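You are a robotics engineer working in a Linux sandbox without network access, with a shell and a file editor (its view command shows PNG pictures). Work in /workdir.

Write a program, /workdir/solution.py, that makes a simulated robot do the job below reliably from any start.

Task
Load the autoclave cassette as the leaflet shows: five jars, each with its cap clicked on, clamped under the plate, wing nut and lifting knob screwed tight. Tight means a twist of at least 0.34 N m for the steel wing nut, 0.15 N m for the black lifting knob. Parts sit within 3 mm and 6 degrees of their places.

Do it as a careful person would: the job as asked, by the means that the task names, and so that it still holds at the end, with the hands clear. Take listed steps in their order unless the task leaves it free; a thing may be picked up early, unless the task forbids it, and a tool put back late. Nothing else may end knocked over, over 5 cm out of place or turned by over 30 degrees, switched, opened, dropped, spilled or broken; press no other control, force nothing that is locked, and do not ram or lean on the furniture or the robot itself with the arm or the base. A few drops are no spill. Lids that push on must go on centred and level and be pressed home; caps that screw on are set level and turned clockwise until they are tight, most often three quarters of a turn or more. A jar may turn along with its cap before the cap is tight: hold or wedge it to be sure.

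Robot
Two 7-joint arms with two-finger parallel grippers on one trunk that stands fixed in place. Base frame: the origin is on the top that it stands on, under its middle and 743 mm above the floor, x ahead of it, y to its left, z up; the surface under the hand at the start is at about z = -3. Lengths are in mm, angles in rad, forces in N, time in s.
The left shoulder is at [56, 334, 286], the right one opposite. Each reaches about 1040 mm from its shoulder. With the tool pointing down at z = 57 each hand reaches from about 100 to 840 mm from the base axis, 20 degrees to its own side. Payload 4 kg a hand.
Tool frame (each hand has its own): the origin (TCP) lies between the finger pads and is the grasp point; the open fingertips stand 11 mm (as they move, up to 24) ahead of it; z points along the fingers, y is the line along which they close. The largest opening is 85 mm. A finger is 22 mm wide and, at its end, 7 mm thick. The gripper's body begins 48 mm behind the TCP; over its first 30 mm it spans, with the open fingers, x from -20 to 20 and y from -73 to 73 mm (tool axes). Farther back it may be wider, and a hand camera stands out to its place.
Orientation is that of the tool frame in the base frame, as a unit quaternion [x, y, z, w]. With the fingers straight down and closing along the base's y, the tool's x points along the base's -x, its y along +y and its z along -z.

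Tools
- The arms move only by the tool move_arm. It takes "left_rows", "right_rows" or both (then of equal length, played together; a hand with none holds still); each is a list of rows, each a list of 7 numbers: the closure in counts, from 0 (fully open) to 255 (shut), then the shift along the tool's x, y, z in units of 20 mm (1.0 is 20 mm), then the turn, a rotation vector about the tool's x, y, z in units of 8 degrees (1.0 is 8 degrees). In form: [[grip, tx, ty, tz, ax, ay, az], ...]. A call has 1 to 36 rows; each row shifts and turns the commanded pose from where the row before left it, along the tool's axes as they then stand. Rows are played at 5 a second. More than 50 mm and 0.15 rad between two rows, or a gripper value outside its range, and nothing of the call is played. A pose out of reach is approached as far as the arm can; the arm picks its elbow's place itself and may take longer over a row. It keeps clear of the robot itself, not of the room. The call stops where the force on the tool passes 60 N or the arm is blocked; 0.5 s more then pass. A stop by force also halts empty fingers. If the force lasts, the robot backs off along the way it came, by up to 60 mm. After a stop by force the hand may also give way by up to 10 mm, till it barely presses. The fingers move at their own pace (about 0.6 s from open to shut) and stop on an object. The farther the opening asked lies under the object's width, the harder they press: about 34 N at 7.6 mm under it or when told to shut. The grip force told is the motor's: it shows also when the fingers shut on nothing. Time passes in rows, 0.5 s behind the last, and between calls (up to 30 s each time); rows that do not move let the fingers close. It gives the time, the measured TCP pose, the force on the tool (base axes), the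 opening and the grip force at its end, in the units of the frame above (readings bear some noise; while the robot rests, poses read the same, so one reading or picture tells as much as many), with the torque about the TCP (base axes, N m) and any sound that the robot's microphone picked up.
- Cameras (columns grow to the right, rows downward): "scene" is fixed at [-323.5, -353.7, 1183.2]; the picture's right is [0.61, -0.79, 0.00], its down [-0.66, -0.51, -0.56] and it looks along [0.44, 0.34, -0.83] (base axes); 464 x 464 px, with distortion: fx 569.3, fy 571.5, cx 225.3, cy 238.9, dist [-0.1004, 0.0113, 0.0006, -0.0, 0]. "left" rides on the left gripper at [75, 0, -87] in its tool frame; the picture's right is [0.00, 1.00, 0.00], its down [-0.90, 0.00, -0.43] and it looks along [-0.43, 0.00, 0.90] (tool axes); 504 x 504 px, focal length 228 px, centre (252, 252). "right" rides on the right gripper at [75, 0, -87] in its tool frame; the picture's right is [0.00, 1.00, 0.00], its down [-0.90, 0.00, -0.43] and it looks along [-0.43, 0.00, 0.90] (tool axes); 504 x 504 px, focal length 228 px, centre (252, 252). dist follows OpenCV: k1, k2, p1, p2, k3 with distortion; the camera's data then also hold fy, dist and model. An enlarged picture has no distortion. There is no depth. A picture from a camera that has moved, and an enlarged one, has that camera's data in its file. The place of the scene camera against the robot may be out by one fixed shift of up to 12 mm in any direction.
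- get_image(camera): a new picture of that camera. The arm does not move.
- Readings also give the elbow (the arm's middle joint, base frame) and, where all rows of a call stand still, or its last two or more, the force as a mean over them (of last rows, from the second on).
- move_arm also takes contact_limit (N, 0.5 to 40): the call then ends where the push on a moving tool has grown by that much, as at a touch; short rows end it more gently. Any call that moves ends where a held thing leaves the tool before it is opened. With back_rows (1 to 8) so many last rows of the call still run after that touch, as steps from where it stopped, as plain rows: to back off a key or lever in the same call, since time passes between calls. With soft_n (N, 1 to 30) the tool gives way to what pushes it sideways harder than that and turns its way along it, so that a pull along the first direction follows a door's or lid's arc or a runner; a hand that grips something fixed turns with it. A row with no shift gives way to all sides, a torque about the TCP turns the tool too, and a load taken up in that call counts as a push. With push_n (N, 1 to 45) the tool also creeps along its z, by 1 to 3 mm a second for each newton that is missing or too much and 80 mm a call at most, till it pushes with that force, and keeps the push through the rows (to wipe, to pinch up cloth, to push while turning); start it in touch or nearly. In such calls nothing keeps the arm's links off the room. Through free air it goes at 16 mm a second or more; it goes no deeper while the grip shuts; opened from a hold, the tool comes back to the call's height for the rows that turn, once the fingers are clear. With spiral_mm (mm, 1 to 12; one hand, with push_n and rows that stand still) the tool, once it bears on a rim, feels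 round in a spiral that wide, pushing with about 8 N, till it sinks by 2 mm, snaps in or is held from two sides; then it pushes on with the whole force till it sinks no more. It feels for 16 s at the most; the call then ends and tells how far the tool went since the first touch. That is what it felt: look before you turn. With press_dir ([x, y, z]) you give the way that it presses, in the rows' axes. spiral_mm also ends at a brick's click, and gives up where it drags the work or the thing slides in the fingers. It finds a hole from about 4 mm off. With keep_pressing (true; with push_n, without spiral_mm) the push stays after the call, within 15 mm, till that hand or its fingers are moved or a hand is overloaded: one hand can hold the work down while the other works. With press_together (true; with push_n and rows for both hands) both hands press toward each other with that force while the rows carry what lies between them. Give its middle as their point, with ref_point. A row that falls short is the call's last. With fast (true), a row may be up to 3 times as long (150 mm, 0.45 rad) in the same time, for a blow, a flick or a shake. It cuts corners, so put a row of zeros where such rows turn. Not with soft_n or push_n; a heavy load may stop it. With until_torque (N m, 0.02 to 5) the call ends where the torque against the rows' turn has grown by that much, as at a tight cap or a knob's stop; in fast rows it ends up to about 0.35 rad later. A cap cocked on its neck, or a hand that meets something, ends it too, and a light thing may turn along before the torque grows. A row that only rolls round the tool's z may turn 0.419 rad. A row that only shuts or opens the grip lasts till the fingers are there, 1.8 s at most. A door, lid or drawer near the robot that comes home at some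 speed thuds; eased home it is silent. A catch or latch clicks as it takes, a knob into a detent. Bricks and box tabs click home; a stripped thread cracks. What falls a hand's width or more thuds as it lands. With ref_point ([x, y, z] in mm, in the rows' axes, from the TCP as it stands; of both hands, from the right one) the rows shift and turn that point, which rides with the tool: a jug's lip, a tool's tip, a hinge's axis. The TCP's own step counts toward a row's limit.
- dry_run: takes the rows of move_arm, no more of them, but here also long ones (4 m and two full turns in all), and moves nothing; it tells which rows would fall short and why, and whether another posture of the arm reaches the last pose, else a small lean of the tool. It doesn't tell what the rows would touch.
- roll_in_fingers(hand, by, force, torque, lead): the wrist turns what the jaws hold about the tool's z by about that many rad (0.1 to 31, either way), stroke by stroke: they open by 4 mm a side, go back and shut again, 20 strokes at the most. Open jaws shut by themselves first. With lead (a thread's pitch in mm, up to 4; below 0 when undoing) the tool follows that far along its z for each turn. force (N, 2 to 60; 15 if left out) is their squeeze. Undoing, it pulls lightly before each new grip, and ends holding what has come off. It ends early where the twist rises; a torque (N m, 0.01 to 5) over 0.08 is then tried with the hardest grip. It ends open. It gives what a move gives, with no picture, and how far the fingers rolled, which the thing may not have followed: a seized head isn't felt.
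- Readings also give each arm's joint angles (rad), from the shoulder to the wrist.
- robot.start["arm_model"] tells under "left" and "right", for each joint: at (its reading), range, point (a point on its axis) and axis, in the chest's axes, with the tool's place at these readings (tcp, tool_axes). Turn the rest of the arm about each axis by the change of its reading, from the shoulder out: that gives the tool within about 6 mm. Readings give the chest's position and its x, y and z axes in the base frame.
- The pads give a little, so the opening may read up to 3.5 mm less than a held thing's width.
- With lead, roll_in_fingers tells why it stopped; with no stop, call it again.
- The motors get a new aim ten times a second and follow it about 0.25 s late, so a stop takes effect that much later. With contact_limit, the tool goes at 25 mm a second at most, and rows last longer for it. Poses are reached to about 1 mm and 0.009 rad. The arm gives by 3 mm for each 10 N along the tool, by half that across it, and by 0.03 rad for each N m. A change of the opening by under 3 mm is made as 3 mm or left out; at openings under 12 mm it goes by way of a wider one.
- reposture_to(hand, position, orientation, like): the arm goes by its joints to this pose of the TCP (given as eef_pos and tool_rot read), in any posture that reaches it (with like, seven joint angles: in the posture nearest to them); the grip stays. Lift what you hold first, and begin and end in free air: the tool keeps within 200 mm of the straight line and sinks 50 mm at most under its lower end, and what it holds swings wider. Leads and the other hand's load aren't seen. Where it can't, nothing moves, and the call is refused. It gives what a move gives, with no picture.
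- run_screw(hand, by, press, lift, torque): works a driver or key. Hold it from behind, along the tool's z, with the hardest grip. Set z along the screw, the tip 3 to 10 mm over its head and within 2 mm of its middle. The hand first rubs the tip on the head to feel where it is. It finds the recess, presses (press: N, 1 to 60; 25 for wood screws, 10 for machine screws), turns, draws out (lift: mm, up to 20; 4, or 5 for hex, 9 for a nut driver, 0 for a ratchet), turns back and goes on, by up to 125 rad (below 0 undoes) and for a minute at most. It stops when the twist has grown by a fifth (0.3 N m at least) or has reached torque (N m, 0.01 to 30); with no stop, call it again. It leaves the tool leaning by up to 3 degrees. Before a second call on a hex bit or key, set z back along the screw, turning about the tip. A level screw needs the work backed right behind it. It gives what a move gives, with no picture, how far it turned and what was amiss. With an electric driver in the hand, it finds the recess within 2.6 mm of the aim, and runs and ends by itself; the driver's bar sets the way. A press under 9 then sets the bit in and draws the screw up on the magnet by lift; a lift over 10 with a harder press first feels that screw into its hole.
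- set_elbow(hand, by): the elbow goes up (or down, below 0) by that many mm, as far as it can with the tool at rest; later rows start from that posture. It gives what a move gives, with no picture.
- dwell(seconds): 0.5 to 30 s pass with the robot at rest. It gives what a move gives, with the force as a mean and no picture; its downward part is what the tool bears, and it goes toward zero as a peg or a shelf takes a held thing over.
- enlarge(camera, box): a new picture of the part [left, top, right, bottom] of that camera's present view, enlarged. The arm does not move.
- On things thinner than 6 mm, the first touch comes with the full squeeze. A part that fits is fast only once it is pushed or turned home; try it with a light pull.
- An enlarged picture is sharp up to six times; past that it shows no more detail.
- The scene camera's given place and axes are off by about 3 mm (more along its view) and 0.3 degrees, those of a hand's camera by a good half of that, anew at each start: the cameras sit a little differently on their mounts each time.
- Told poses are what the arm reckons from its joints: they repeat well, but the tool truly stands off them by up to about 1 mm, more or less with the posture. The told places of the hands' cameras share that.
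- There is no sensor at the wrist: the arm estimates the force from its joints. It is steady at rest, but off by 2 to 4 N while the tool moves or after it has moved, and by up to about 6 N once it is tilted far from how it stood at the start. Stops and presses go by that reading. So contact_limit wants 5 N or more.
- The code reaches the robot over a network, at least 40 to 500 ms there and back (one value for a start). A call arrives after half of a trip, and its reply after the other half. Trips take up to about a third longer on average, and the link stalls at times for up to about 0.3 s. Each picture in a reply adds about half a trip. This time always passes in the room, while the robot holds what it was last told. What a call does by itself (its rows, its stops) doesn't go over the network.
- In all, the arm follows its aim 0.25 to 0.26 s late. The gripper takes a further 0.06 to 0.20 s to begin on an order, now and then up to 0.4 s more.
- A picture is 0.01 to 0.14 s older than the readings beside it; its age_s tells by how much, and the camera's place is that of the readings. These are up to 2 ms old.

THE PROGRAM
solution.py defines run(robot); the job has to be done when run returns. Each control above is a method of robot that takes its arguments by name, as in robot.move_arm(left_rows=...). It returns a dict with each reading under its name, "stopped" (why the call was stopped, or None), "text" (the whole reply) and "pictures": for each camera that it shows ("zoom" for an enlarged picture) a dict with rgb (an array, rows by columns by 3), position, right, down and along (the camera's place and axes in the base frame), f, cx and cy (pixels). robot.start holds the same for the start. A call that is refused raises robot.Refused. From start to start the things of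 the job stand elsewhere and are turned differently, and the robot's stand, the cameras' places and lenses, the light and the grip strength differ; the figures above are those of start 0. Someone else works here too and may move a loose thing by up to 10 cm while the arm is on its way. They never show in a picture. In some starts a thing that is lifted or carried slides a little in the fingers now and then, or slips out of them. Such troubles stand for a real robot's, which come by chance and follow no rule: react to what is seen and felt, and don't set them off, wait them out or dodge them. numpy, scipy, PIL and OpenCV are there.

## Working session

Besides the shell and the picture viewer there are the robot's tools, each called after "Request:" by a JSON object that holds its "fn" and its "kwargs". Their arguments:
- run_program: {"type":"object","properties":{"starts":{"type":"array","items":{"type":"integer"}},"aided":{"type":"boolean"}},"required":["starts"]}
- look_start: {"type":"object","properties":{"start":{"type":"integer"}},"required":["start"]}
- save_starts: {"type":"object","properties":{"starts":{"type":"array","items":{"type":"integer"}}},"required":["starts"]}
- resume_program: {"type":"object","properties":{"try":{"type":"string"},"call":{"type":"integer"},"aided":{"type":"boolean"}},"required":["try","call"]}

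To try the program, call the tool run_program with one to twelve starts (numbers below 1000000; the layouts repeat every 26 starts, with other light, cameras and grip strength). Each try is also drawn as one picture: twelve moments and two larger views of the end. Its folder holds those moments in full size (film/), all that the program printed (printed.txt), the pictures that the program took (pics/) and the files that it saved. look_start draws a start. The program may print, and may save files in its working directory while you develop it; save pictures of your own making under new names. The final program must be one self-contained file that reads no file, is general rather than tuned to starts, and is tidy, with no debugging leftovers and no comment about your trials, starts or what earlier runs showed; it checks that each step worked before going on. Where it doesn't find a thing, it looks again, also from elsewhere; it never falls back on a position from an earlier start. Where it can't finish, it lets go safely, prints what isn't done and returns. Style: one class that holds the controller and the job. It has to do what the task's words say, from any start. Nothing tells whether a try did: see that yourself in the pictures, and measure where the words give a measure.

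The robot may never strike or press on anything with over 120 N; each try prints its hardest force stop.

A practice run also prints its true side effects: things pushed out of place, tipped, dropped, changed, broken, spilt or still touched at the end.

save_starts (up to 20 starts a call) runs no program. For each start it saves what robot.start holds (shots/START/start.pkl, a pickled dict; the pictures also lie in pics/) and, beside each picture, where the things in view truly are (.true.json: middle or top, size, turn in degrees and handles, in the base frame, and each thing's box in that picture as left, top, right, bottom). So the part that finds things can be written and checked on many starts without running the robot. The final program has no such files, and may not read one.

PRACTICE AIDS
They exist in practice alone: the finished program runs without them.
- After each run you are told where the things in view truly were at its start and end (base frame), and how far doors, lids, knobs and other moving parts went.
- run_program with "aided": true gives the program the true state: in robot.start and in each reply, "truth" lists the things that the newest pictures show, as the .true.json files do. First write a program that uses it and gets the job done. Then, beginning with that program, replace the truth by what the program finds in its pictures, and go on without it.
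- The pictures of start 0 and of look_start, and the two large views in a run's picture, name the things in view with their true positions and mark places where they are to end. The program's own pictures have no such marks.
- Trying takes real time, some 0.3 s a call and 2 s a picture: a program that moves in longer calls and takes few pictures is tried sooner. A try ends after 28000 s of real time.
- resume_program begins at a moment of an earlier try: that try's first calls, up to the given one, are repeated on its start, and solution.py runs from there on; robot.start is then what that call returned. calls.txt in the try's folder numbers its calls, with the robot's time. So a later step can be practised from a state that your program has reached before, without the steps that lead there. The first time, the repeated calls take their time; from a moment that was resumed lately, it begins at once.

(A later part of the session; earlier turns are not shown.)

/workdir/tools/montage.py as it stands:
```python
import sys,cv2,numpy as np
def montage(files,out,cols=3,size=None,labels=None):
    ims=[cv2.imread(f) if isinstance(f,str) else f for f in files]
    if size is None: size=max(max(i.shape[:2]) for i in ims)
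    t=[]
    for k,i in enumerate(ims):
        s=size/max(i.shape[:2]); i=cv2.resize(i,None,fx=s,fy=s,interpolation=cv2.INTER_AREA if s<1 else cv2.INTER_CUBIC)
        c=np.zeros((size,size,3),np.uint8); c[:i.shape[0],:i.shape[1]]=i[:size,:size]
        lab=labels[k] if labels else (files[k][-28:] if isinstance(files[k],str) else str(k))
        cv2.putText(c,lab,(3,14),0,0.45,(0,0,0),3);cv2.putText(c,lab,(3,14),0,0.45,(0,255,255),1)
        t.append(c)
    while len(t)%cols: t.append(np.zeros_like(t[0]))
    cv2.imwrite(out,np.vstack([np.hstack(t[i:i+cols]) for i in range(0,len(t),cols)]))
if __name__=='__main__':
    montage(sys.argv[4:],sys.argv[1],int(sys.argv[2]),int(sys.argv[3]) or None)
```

```bash
cd /workdir && sed -n 760,1041p loader.py
```

```text
                self.opening[hand] = grasp.ajar
                for offset in ((-70, 0, -25), (0, 55, -35), (0, -55, -35), (0, 0, -45)):
                    view = (p + R @ offset, R)
                    if self.in_reach(hand, *view) and self.travel(hand, view, [grasp.hover, grasp.pose]):
                        return grasp
        return None

    def hover(self, grasp):
        self.opening[grasp.hand] = grasp.ajar
        return self.travel(grasp.hand, grasp.hover, [grasp.pose])

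    def pick(self, thing):
        """Measures a thing from two sides, grips it and lifts it.  Returns the hand, or None."""
        grasp = self.approach(thing)
        if grasp is None:
            print(f"no way to the {thing.kind}")
            return None
        hand, part = grasp.hand, PARTS[thing.kind]
        pictures = []
        for _ in range(4):
            pictures = pictures[-2:] + [self.picture(hand, thing.p + thing.R[:, 2] * part.height / 2,
                                                     max(part.radius, part.height / 2) + 28)]
            if not self.locate(thing, pictures):
                return None
            p, R = self.aim[hand]
            nearest = sorted(self.grasps(thing, [hand])[:40],
                             key=lambda g: g.cost + 12 * np.linalg.norm(rotvec(R.T @ g.pose[1])))
            grasp = next((g for g in nearest[:12] if self.hover(g)), None)
            if grasp is None:
                return None
            if len(pictures) > 1 and np.linalg.norm(grasp.hover[0] - p) < 12:
                break
        goal, R = grasp.pose
        if self.lower(hand, goal):
            if np.linalg.norm(self.aim[hand][0] - goal) > 4.5:
                self.play(hand, [grasp.hover])
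                return None
            self.shift(hand, -R[:, 2] * (fingertip(grasp.width) - fingertip(grasp.ajar) + 1))
        width = self.jaws(hand, part.shut)
        p, R = self.pose(hand)
        # Closing, the pads centre the thing and turn its axis into their own plane.
        own, point = R.T @ thing.R, (grasp.point - p) @ R * [1, 0, 1]
        square = own[:, 2] * ([1, 0, 1] if abs(own[1, 2]) < 0.75 else [0, 1, 0])
        own = swing(own[:, 2], square / np.linalg.norm(square)) @ own
        held = Record(kind=thing.kind, p=point + own @ thing.R.T @ (thing.p - grasp.point), R=own, width=grasp.width,
                      direct=grasp.direct, righting=grasp.righting)
        if not -5 < width - grasp.width < (2.5 if grasp.direct else 14):
            print(f"the jaws stopped at {width} mm on the {thing.kind}")
            self.jaws(hand, grasp.ajar)
            self.play(hand, [grasp.hover])
            return None
        held.width = max(held.width, width)
        self.held[hand] = held
        self.things = [other for other in self.things if other is not thing]
        self.play(hand, [(self.aim[hand][0] + 10 * UP, grasp.pose[1]), (grasp.hover[0] + 10 * UP, grasp.pose[1])], 20)
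        return hand if self.holding(hand) else None

    def release(self, hand, back=60.0):
        """Lets the held thing go and draws the hand back.  Returns the thing as it was left."""
        held, (p, R) = self.held[hand], self.pose(hand)
        self.jaws(hand, held.width + RELEASE)
        self.held[hand] = None
        self.shift(hand, -back * self.aim[hand][1][:, 2], step=20)
        return Record(kind=held.kind, p=p + R @ held.p, R=R @ held.R)

    def set_down(self, hand):
        """Puts the held thing on a free spot: upright if the grip allows, else lying so that it can be righted."""
        held, part = self.held[hand], PARTS[self.held[hand].kind]
        self.measure_held(hand)
        spots = self.free_spots(hand, part.radius)
        for lying in (False, True)[not held.righting:] if len(spots) else ():
            asked = 0
            for p, R in self.placings(hand, spots + UP * part.radius * lying, lying)[::3]:
                left = Record(kind=held.kind, p=p + R @ held.p, R=R @ held.R)
                if lying and not any(grasp.cost < 48 for grasp in self.grasps(left, [hand])[:1]):
                    continue
                if self.travel(hand, (p + 30 * UP, R), [(p, R), (p - 60 * R[:, 2], R)], rest=1):
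                    self.lower(hand, p - 4 * UP, force=6.0, step=2.5)
                    self.things.append(self.release(hand))
                    return True
                asked += 1
                if asked == 12 or not self.holding(hand):
                    break
            if not self.held[hand]:
                return False
        raise RuntimeError(f"there is no place to put the {held.kind} down")

    def fetch(self, kind):
        """Gets a thing of this kind into a hand, held so that it can be fitted.  Returns the hand."""
        misses = 0
        for _ in range(12):
            known = [thing for thing in self.things if thing.kind == kind]
            if not known:
                self.search(kind)
                continue
            thing = min(known, key=lambda t: min([g.cost for g in self.grasps(t)[:1]] + [200]))
            hand = self.pick(thing)
            if hand and self.held[hand].direct:
                return hand
            if not (hand and self.set_down(hand)):
                misses += 1
                self.look_again(thing, thoroughly=misses % 3 == 0)
        raise RuntimeError(f"no {kind} could be picked up")

    def deliver(self, hand, target, above, roll_wanted=0.0):
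        """Brings the held thing's foot to a height over a target in the cassette, after a look at both."""
        held = self.held[hand]
        for _ in range(3):
            before = target()
            for p, R in self.placings(hand, [before], roll_wanted=roll_wanted)[:36:3]:
                aside = R[:, 0] * [1, 1, 0] * max(75, PARTS[held.kind].radius + 60)
                view = p - aside + UP * (self.table + ROD_TOP + 22 - before[2])
                if any(self.travel(hand, (place, R), [(p + above * UP, R), (p, R)]) for place in (view, view + aside)):
                    break
                if not self.holding(hand):
                    return False
            else:
                return False
            if not (self.holding(hand) and self.measure_held(hand) and self.check_cassette(hand)):
                return False
            if np.linalg.norm(target() - before) < 8:
                R = swing(R @ held.R[:, 2], UP) @ R
                hover = target() + above * UP - R @ held.p
                level = (np.r_[hover[:2], max(hover[2], self.aim[hand][0][2])], R)
                return not self.play(hand, [level, level, (hover, R)], step=35, rest=2)
        return False

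    def seat_jar(self, hand, index):
        if not self.deliver(hand, lambda: self.pocket(index) + FLOOR * UP, 26):
            return False
        if self.sink(hand, FLOOR - 5, step=4) > 10 or not self.holding(hand):
            return False
        self.release(hand)
        self.filled["jar"].add(index)
        return True

    def press(self, hand, force):
        """Pushes straight down with a force, from a touch."""
        R = self.aim[hand][1]
        self.play(hand, [self.aim[hand]], rest=5, push_n=force, press_dir=(-UP @ R).tolist())
        self.aim[hand] = (self.pose(hand)[0] - GIVE * self.state[hand + "_wrist_force"][2] * UP, R)
        print("press", force, self.pose(hand)[0], self.state[hand + "_wrist_force"], self.sounds)
        self.play(hand, [(self.pose(hand)[0], R)])

    def seat_cap(self, hand, index):
        if not self.deliver(hand, lambda: self.pocket(index) + SEAT["cap"] * UP, 18):
            return False
        self.sounds.clear()
        if self.sink(hand, SEAT["cap"] - 8, force=14.0, step=2) > 12 or not self.holding(hand):
            return False
        for force in (27.0, 38.0):
            if "snap" not in self.sounds:
                self.press(hand, force)
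        self.release(hand, 30)
        self.filled["cap"].add(index)
        if "snap" not in self.sounds:
            self.opening[hand] = 0
            top = self.pocket(index) + (SEAT["plate"] + fingertip(0)) * UP
            self.play(hand, [(top + 12 * UP, tool_axes(heading_of(self.aim[hand][1])))], rest=4)
            self.lower(hand, top - 4 * UP, step=2)
            self.press(hand, 45.0)
            self.shift(hand, 30 * UP)
        return True

    def height(self, hand):
        """The height of the held thing's foot over the table."""
        return self.foot(hand)[2] - self.table

    def caught(self, hand, lift=6.0):
        """Pulls lightly and tells whether the held part stays where it is."""
        return bool(self.lower(hand, self.aim[hand][0] + lift * UP, force=8.0, step=max(1.0, lift / 15)))

    def feel_for_rod(self, hand):
        R = self.aim[hand][1]
        self.play(hand, [self.aim[hand]], push_n=8.0, spiral_mm=4.0, press_dir=(-UP @ R).tolist())
        print(self.state["text"][:300])
        self.aim[hand] = (self.pose(hand)[0], R)

    def slip_on(self, hand, depth, roll_wanted=0.0):
        """Slips the held part over the rod and lowers it until it rests, by no less than the depth."""
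        seat = SEAT[self.held[hand].kind]
        if not self.deliver(hand, lambda: self.cassette.p + seat * UP, ROD_TOP + 8 - seat, roll_wanted):
            return False
        self.sink(hand, ROD_TOP - 9, force=6.0, step=2)
        if self.holding(hand) and self.height(hand) > ROD_TOP - 5:
            self.feel_for_rod(hand)
        for force in (8.0, 14.0):
            if not self.holding(hand) or self.height(hand) > ROD_TOP - 4:
                return False
            self.sink(hand, seat - 4, force=force, step=4)
            if self.height(hand) < ROD_TOP - depth:
                return self.holding(hand)
        return False

    def seat_loose(self, hand, _):
        """The plate or the ring, which rest on what is under them."""
        kind = self.held[hand].kind
        if not self.slip_on(hand, ROD_TOP - SEAT[kind] - 3):
            return False
        self.release(hand, 75)
        self.stacked.append(kind)
        return True

    # ------------------------------------------------------------------ screwing

    def roll(self, hand, angle, sink=0.0):
        """Turns the upright hand clockwise.  Returns two readings of the twist against it."""
        p, R = self.aim[hand]
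        n = int(abs(angle) / 1.6) + 1
        self.play(hand, [(p - UP * sink * t, R @ turn(UP, angle * t)) for t in np.arange(1, n + 1) / n], angle=0.41)
        lag = rotvec(self.pose(hand)[1].T @ self.aim[hand][1])[2]
        return np.array([self.state[hand + "_ft_torque"][2], lag / 0.03])

    def seat_nut(self, hand, _):
        """Runs the wing nut down in half turns and tightens it in small steps."""
        if not self.slip_on(hand, 12, roll_wanted=np.pi / 2):
            return False
        self.stacked.append("nut")
        self.held[hand] = None
        level = self.table + SEAT["nut"] + 4.5 + fingertip(PARTS["nut"].width)
        readings, twists = [], [0.0, 0.0]
        for _ in range(30):
            left = np.pi
            while left > 1e-6:
                step = min(left, np.clip((NUT_TWIST - max(twists[-2:])) * 2.2, 8 * DEG, (60 if _ < 11 else 20) * DEG))
                readings.append(self.roll(hand, step, PITCH * step / (2 * np.pi)))
                twists.append(np.mean(readings[-1] - np.median(readings[:20], 0)))
                if _ > 10: print("nut", _, round(step / DEG), readings[-1].round(2), round(twists[-1], 2), self.state[hand + "_gripper_width"])
                left -= step
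                if np.mean(twists[-3:]) > NUT_TWIST - 0.05:
                    self.jaws(hand, 62)
                    self.shift(hand, 60 * UP)
                    return True
            self.jaws(hand, 62)
            self.roll(hand, -np.pi, self.aim[hand][0][2] - level)
            self.jaws(hand, 0)
        raise RuntimeError("the wing nut does not come tight")

    def seat_knob(self, hand, _):
        if not self.deliver(hand, lambda: self.cassette.p + ROD_TOP * UP, 8, np.pi / 2):
            return False
        self.sink(hand, ROD_TOP - 6, force=6.0, step=1.5)
        print("knob at", self.height(hand))
        self.roll(hand, np.pi, 1.5)
        print("knob at", self.height(hand), self.state[hand + "_wrist_force"])
        if not self.caught(hand):
            return False
        print("caught at", self.height(hand))
        self.stacked.append("knob")
        self.held[hand] = None
        reply = self.call("roll_in_fingers", hand=hand, by=31.0, force=20.0, torque=KNOB_TWIST, lead=PITCH)
        print(reply["t"], {k: v for k, v in reply.items() if k not in ("text", "truth") and not k.startswith(("left_", "right_", "chest"))}, self.pose(hand)[0])
        self.opening[hand] = self.state[hand + "_gripper_width"]
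        self.aim[hand] = self.pose(hand)
        self.jaws(hand, 50)
        self.shift(hand, 60 * UP)
        return True

    # ------------------------------------------------------------------- the job

    def fit(self, kind, seat, index=None):
        for _ in range(5):
            hand = self.fetch(kind)
            if seat(hand, index):
                return
            if self.caught(hand, 30.0) and self.holding(hand):
                raise RuntimeError(f"the {kind} is stuck short of its place")
            self.shift(hand, UP * max(5, self.table + 230 - self.aim[hand][0][2]), step=20, rest=2)
            if not (self.holding(hand) and self.set_down(hand)):
                self.search(kind)
        raise RuntimeError(f"the {kind} could not be fitted")

    def load(self):
        self.survey()
        for kind, seat in (("jar", self.seat_jar), ("cap", self.seat_cap)):
            for index in range(5):
                if index not in self.filled[kind]:
                    self.fit(kind, seat, index)
        for kind, seat in (("plate", self.seat_loose), ("ring", self.seat_loose),
                           ("nut", self.seat_nut), ("knob", self.seat_knob)):
            if kind not in self.stacked:
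                self.fit(kind, seat)
```

```bash
cd /workdir && cat tools/aided.py tools/rec.py tools/vis.py tools/show.py solution.py; cat tools/aid.py; nproc; free -g
```

```text
"""dev only: the loader with truth in place of vision"""
from rec import *
import traceback
class Aided(Recorder):
    def note_truth(s):
        for t in s.truth:
            if 'centre' not in t: continue
            s.T=[o for o in s.T if o['name']!=t['name'] or (t['name'] in NAMES and NAMES[t['name']] in('jar','cap') and np.linalg.norm(np.subtract(o['centre'],t['centre']))>30)]+[t]
    def survey(s):
        s.T=[]; s.note_truth(); base=[t for t in s.T if 'base' in t['name']][0]; C=np.array([*base['centre'][:2],base['foot_top_z'][0]])
        s.T=[base]; s.cassette=Record(p=C,R=np.eye(3)); s.table=C[2]; s.tag='survey'
        views=[('right',(450,-60,330)),('right',(250,-110,330)),('right',(370,C[1]-270,330)),('right',(260,C[1]-350,330)),('left',(270,540,330)),('left',(460,330,330)),('left',(290,130,330))]
        for i,(h,p) in enumerate(views):
            if not s.travel(h,s.outward(h,p)): print('no way',h,p)
            else:
                s.picture(h); s.note_truth()
                if i not in (0,4,6):
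                    for b in ([20,20,280,280],[224,20,484,280],[122,124,382,384]): s.picture(h,box=b); s.note_truth()
            if i in (3,6): s.calib(h,C)
        load_world(s,s.T); print([t.kind[0] for t in s.things],len(s.boards),s.leaflet is not None)
    def calib(s,h,C):
        s.tag='calib'
        for z,roll in ((185,-80),(300,-80),(300,80),(185,80)):
            if not s.travel(h,s.outward(h,C+z*UP,roll*DEG)): print('no way calib',h,z,roll); continue
            s.picture(h,C+12*UP,105)
        s.jaws(h,0); s.lower(h,C+UP*(ROD_TOP+fingertip(0)-8),force=6.,step=1.5)
        print('touch',h,(s.pose(h)[0][2]-fingertip(0)-C[2]).round(2)); s.opening[h]=85; s.shift(h,40*UP)
        s.tag='survey'
    def nearest(s,kind,p):
        c=[to_thing(t,s.boards) for t in s.truth if NAMES.get(t['name'])==kind]
        return min(c,key=lambda t:np.linalg.norm(t.p-p),default=None)
    def locate(s,thing,pictures):
        t=s.nearest(thing.kind,thing.p)
        if t and t.kind=='knob' and 70<t.tilt<110:
            c=pictures[-1]; mid=t.p+17*t.R[:,2]; f=cv2.GaussianBlur(c.rgb,(0,0),1.5).astype(float); v,u=np.nonzero((f[...,0]>1.7*f[...,2]+12)&(f[...,1]>1.3*f[...,2])); P=cast(c,np.c_[u,v],mid[2])-mid; P=P[np.linalg.norm(P,axis=1)<22]
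            if len(P)>30:
                d=-P.mean(0); a0=np.arctan2(t.R[1,2],t.R[0,2]); a=np.arctan2(d[1],d[0]); print('  knob dir: truth %.0f seen %.0f'%(a0/DEG,a/DEG))
                if abs(wrap(a-a0))>.35: t.R=turn(UP,a-a0)@t.R
            else: t.R=thing.R
            t.p=mid-17*t.R[:,2]
            if np.linalg.norm(thing.p+17*thing.R[:,2]-mid)<20: thing.p=t.p
        if t is None or np.linalg.norm(t.p-thing.p)>20: print('  MOVED',thing.kind,thing.p.round(),t and t.p.round(),'pic',len(pictures),'tcp',s.pose(pictures[0].hand)[0],'t',s.state['t']); return False
        thing.p,thing.R=t.p,t.R; return True
    def pick(s,thing):
        s.tag='pick '+thing.kind; h=super().pick(thing)
        print('t%.0f pick'%s.state['t'],thing.kind,thing.p.round(),h,h and ('D' if s.held[h].direct else 'R' if s.held[h].righting else 'M',s.state[h+'_gripper_width'],s.state[h+'_finger_force'])); return h
    def measure_held(s,h):
        held=s.held[h]; part=PARTS[held.kind]; p,R=s.pose(h); s.tag='held '+held.kind
        s.picture(h,p+R@(held.p+held.R[:,2]*part.band),min(part.radius,30)+20)
        t=s.nearest(held.kind,p); c=[x for x in s.truth if NAMES.get(x['name'])==held.kind]
        if c:
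            c=min(c,key=lambda x:np.linalg.norm(x['centre']-p)); mine=held.p+held.R[:,2]*part.height/2; d=(c['centre']-p)@R-mine
            if np.linalg.norm(d)>1.5 or held.direct and c['tilt']>1: print('  in hand',d.round(1),'tilt',c['tilt'],'mine %.0f'%np.degrees(np.arccos(min(1,(R@held.R)[2,2]))))
            held.p=held.p+d*[1,0,1]
        return True
    def check_cassette(s,h):
        s.tag='cassette '+s.held[h].kind; s.picture(h,s.cassette.p+50*UP,125)
        for t in s.truth:
            if 'base' in t['name']:
                p=np.array([*t['centre'][:2],s.table])
                if np.linalg.norm(p-s.cassette.p)>1.5: print('  cassette moved',p-s.cassette.p)
                s.cassette.p=p; s.cassette.R=turn(UP,(t['yaw']-90)*DEG)
        return True
    def release(s,h,back=60.):
        t=super().release(h,back); s.tag='left '+t.kind; s.picture(h,t.p+UP*PARTS[t.kind].height/2,max(PARTS[t.kind].radius,35)+25)
        o=s.nearest(t.kind,t.p); print('t%.0f released'%s.state['t'],t.kind,(t.p-s.table*UP).round(1),'true-mine',o and (o.p-t.p).round(1),o and o.tilt); return t
    def search(s,kind):
        s.tag='search'; s.T=[t for t in s.T if t['name'] not in NAMES]
        for h,p in [('right',(250,-110,330)),('right',(370,s.cassette.p[1]-270,330)),('left',(460,330,330)),('left',(290,130,330))]:
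            s.opening[h]=85
            if s.travel(h,s.outward(h,p)): s.picture(h); s.note_truth()
        load_world(s,s.T); s.things=[t for t in s.things if np.linalg.norm((t.p-s.cassette.p)[:2])>92]
    def look_again(s,thing,thoroughly): s.search(thing.kind)
def run(robot):
    L=Aided(robot)
    L.resume()
    try: L.load()
    except Exception: traceback.print_exc(limit=-4)
    print('end',L.state['t'])
    L.tag='final'; h='left' if L.parked['right'] else 'right'; L.picture(h,L.cassette.p+130*UP,60)
"""dev only: records pictures with their meta data and truth"""
import sys,pickle,os,inspect; sys.path.insert(0,'/workdir/tools')
from aid import *
class Recorder(CassetteLoader):
    def __init__(s,robot):
        s.ncall=0; s.known={}; s.tag=''
        if robot.start.get('t',1)>0.01:
            real=robot; robot=Record(start=pickle.load(open('/workdir/shots/0/start.pkl','rb'))); super().__init__(robot)
            s.robot=real; s.state=real.dwell(seconds=0.5); s.aim={h:s.pose(h) for h in HANDS}
        else: super().__init__(robot)
        s.truth=robot.start.get('truth',[])
    def call(s,control,**a):
        s.ncall+=1; r=super().call(control,**a)
        if r.get('truth') is not None and r.get('pictures'): s.truth=r['truth']
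        if r.get('stopped') or r.get('heard') or control!='set_elbow' and any('out of reach' in k for k in r):
            h='left' if 'left_rows' in a or a.get('hand')=='left' else 'right'
            print('  t%.0f'%r.get('t',0),h[0],[f.function for f in inspect.stack()[2:5]],r.get(h+'_eef_pos'),r.get(h+'_wrist_force'),(r.get('stopped') or '')[:30 if 'changed' in (r.get('stopped') or '') else 200],r.get('heard') or '',[k for k in r if 'out of reach' in k] or '',file=open('stops.txt','a'))
        if control in('move_arm','set_elbow') or control=='dry_run' and 'every row' not in r['text']:
            h='left' if 'left_rows' in a or a.get('hand')=='left' else 'right'; p,R=s.pose(h); t=s.arm_terms(h,p,R)
            print(s.ncall,'t%.1f'%s.state['t'],h[0],control,len(a.get(h+'_rows',[])),'/'.join(f.function for f in inspect.stack()[2:5]),*([r['text'][:160].replace('\n',' ')] if control=='dry_run' else [p,'tilt%.0f d%.0f b%.0f roll%.0f sw%.0f'%(np.degrees(np.arccos(min(1,-R[2,2]))),t[0],t[1]/DEG,t[2]/DEG,s.swivel(h)/DEG),r[h+'_elbow'],r[h+'_joint angles']]),file=open('moves.txt','a'))
        return r
    def save(s,what):
        os.makedirs('states',exist_ok=True); pickle.dump({k:v for k,v in vars(s).items() if k not in('robot','state')},open(f'states/{s.ncall:04d}_{what}.pkl','wb'))
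    def fit(s,kind,*a):
        s.save(kind); return super().fit(kind,*a)
    def resume(s):
        """/workdir/resume.txt names a state file; it is used when the robot's clock is not at zero"""
        if s.robot.start.get('t',1)<0.01: return False
        vars(s).update(pickle.load(open(open('/workdir/resume.txt').read().strip(),'rb'))); s.ncall+=1; type(s).survey=lambda s:None; return True
    def picture(s,hand,point=None,radius=None,box=None):
        c=super().picture(hand,point,radius,box)
        m={k:v for k,v in vars(c).items() if k in('p','R','f','c','hand','tool','width')}
        m.update(png=cv2.imencode('.png',c.rgb[...,::-1])[1].tobytes(),truth=s.truth,point=point,radius=radius,box=box,tag=s.tag,by=[f.function for f in inspect.stack()[1:4]],corr=s.correction[hand].copy(),t=s.state['t'],
                 held=s.held[hand] and dict(vars(s.held[hand])),filled={k:set(v) for k,v in s.filled.items()},stacked=list(s.stacked),table=s.table,cassette=s.cassette and dict(vars(s.cassette)))
        with open('shots.pkl','ab') as f: pickle.dump(m,f)
        return c
def read(run):
    out=[]
    with open(run+'/shots.pkl','rb') as f:
        while True:
            try: m=pickle.load(f)
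            except EOFError: return out
            m['rgb']=cv2.imdecode(np.frombuffer(m.pop('png'),np.uint8),1)[...,::-1].copy(); out.append(Record(**m))
def layout_of(robot):
    import glob
    best=min(glob.glob('/workdir/shots/*'),key=lambda d:sum(np.abs(np.array(pickle.load(open(d+'/start.pkl','rb'))[h+'_eef_pos'])-robot.start[h+'_eef_pos'])[:2].sum() for h in HANDS))
    return int(os.path.basename(best))
"""dev only: recorded runs with calibrated cameras; overlays"""
from show import *
import loader, time
def true_cassette(S):
    b=next(t for m in S for t in m.truth if 'cassette base' in t['name']); return Record(kind='dots',p=np.array([*b['centre'][:2],b['foot_top_z'][0]]),R=turn(UP,(b['yaw']-90)*DEG))
def calibrated(run,verbose=False):
    S=read(rundir(run)); C=true_cassette(S); corr={}
    if any(m.corr.any() for m in S): return S
    for h in HANDS:
        P=[analyse(m) for m in S if m.tag=='calib' and m.hand==h]
        t,_=refine(C,P,[9,9,9,1e-4,1e-4,.1],5)
        t,c=refine(t,P,[9,9,9,.002,.002,.1],3,camera_spread=[2,2,2,.005,.005,.005])
        c[:3]+=(C.p[2]-t.p[2])*UP@P[0].R; corr[h]=c
        if verbose: print(run,h,(t.p-C.p).round(2),(rotvec(t.R@C.R.T)/DEG).round(2),c[:3].round(2),(c[3:]/DEG).round(2),round(t.edges,2))
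    return [corrected(m,corr[m.hand]) for m in S]
def world(S):
    L=Record(); T={}
    for m in S:
        for t in m.truth:
            if t['name'] not in NAMES and 'centre' in t: T.setdefault(t['name'],t)
    load_world(L,list(T.values())); return L
def overlay(m,things,scale=1):
    im=cv2.resize((m.rgb[...,::-1]*(0.6+0.4*m.free[...,None])+[0,0,60]*(1-m.free[...,None])).astype(np.uint8),None,fx=scale,fy=scale)
    for t in things:
        for u,v in (project(m,contour(t,m)[0])+.5)*scale-.5: cv2.circle(im,(int(np.clip(u,-99,9999)*16),int(np.clip(v,-99,9999)*16)),22,(255,0,0) if t.kind in('jar','cap','plate','board') else (0,255,0),-1,cv2.LINE_AA,4)
    return im
RUNS=['019_start28','021_start30','021_start33','021_start38','021_start43']
import sys; sys.path.insert(0,'/workdir/tools')
from rec import *
from montage import montage
import glob
def rundir(x): return sorted(glob.glob(f'/workdir/runs/*start{x}' if '_' not in x else f'/workdir/runs/{x}'))[-1]
if __name__=='__main__':
    S=read(rundir(sys.argv[1])); idx=[int(a) for a in sys.argv[4:]]
    if not idx: print(' '.join(f'{i}:{m.hand[0]}.{m.tag}' for i,m in enumerate(S)))
    else: montage([S[i].rgb[...,::-1].copy() for i in idx],'/workdir/out/m1.png',int(sys.argv[2]),int(sys.argv[3]),[f'{i} {S[i].tag}' for i in idx])
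import sys; sys.path.insert(0,'/workdir/tools')
import aided, contextlib
def run(robot):
    with open('log.txt','w',buffering=1) as f, contextlib.redirect_stdout(f), contextlib.redirect_stderr(f): aided.run(robot)
"""dev only: truth -> loader's records"""
import numpy as np, sys
sys.path.insert(0,'/workdir')
from loader import *
NAMES={'squash paste jar':'jar','gold press-on cap':'cap','clamping plate':'plate','red buffer ring':'ring','steel wing nut':'nut','black lifting knob':'knob'}
def to_thing(t,boards=()):
    k=NAMES[t['name']]; R=turn(UP,t['yaw']*DEG)
    if t['tilt']>70: R=R@turn(np.array([1.,0,0]),-np.pi/2)
    elif t['tilt']>1 and boards:
        c=np.array(t['centre'],float); b=min(boards,key=lambda b:np.linalg.norm(b.p-c)); l=((c-b.p)@b.R)[:2]; d=np.abs(l)-BOARD[:2]/2
        n=np.maximum(d,0) if d.max()>0 else (d==d.max())*1.0; n=b.R@np.r_[n*np.sign(l),0]; n/=np.linalg.norm(n)
        R=turn(np.cross(UP,n),t['tilt']*DEG)@R
    return Record(kind=k,p=np.array(t['centre'],float)-R[:,2]*PARTS[k].height/2,R=R,tilt=t['tilt'])
def load_world(L,T):
    L.boards=[]
    for t in T:
        if 'base' in t['name']:
            L.table=t['foot_top_z'][0]; L.cassette=Record(kind='cassette',p=np.array([*t['centre'][:2],L.table]),R=turn(UP,(t['yaw']-90)*DEG))
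    for t in T:
        R=turn(UP,(t.get('yaw',0)+90)*DEG)
        if 'board' in t['name']: L.boards.append(Record(kind='board',p=np.array([*t['centre'][:2],L.table]),R=R))
        if 'leaflet' in t['name']: L.leaflet=Record(p=np.array([*t['centre'][:2],L.table])-R[:,0]*96.5,R=R)
    L.things=[to_thing(t,L.boards) for t in T if t['name'] in NAMES]
def all_truth(s):
    """union over all saved starts of the same layout for the fixed things; loose things from s itself"""
    import glob,json,os
    from layouts import things
    T=things(s); have={t['name'] for t in T}; Z=[t for t in T if 'base' in t['name']][0]['foot_top_z'][0]
    for d in glob.glob('/workdir/shots/*'):
        o=int(os.path.basename(d))
        if o%26==s%26 and o!=s:
            for t in things(o):
                if t['name'] not in have: T.append(t); have.add(t['name'])
    return T
2
               total        used        free      shared  buff/cache   available
Mem:               3           0           3           0           0           3
Swap:              0           0           0
```

```bash
cd /workdir; python3 tools/show.py 021_start30 1 1
```

```text
0:r.survey 1:r.survey 2:r.survey 3:r.survey 4:r.survey 5:r.survey 6:r.survey 7:r.survey 8:r.survey 9:r.survey 10:r.survey 11:r.survey 12:r.survey 13:r.calib 14:r.calib 15:r.calib 16:r.calib 17:l.survey 18:l.survey 19:l.survey 20:l.survey 21:l.survey 22:l.survey 23:l.calib 24:l.calib 25:l.calib 26:l.calib 27:l.pick jar 28:l.pick jar 29:l.held jar 30:l.cassette jar 31:l.left jar 32:l.pick jar 33:l.pick jar 34:l.held jar 35:l.cassette jar 36:l.left jar 37:l.pick jar 38:l.pick jar 39:l.held jar 40:l.cassette jar 41:l.left jar 42:l.pick jar 43:l.pick jar 44:l.held jar 45:l.cassette jar 46:l.left jar 47:l.pick jar 48:l.pick jar 49:l.held jar 50:l.left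 jar 51:l.pick jar 52:l.pick jar 53:l.held jar 54:l.cassette jar 55:l.left jar 56:l.pick cap 57:l.pick cap 58:l.held cap 59:l.cassette cap 60:l.left cap 61:l.pick cap 62:l.pick cap 63:l.held cap 64:l.cassette cap 65:l.left cap 66:r.pick cap 67:r.pick cap 68:r.held cap 69:r.cassette cap 70:r.left cap 71:r.pick cap 72:r.pick cap 73:r.held cap 74:r.cassette cap 75:r.left cap 76:r.pick cap 77:r.pick cap 78:r.search 79:r.search 80:l.search 81:l.search 82:l.pick cap 83:l.pick cap 84:l.held cap 85:l.left cap 86:l.pick cap 87:l.pick cap 88:l.held cap 89:l.cassette cap 90:l.left cap 91:l.pick plate 92:l.pick plate 93:l.held plate 94:l.cassette plate 95:l.left plate 96:l.pick ring 97:l.pick ring 98:l.held ring 99:l.cassette ring 100:l.left ring 101:l.pick nut 102:l.pick nut 103:l.held nut 104:l.cassette nut 105:l.pick knob 106:l.pick knob 107:l.held knob 108:l.left knob 109:l.pick knob 110:l.pick knob 111:l.held knob 112:l.cassette knob 113:l.final
```

View /workdir/start0/pics/000_scene.png

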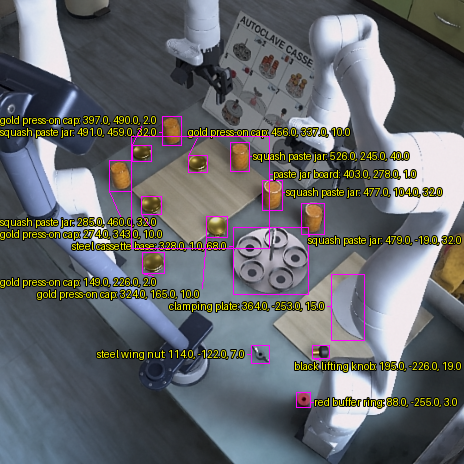

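```bash
cd /workdir && python3 tools/show.py 021_start30 4 380 0 1 5 9 17 18 22 13 2 3 4 10
```

```text
(no output)
```

View /workdir/out/m1.png

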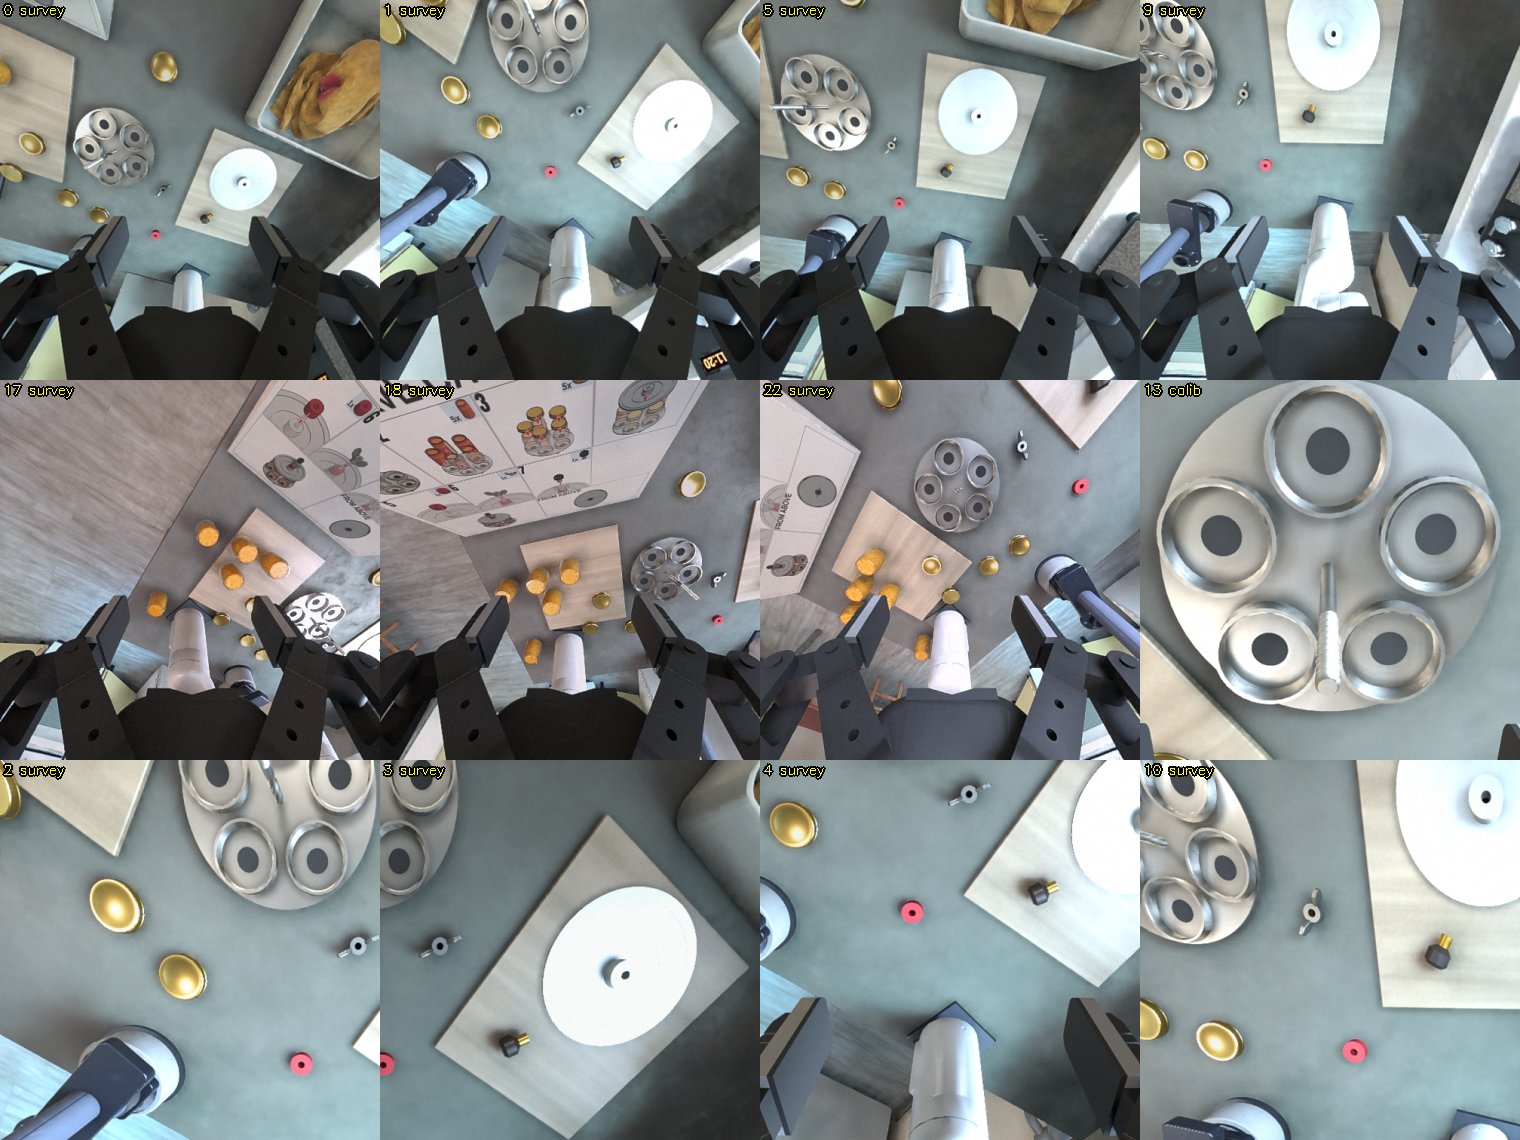

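```bash
cd /workdir && python3 tools/show.py 021_start30 4 390 27 28 29 30 31 57 58 59 101 102 103 104
```

```text
(no output)
```

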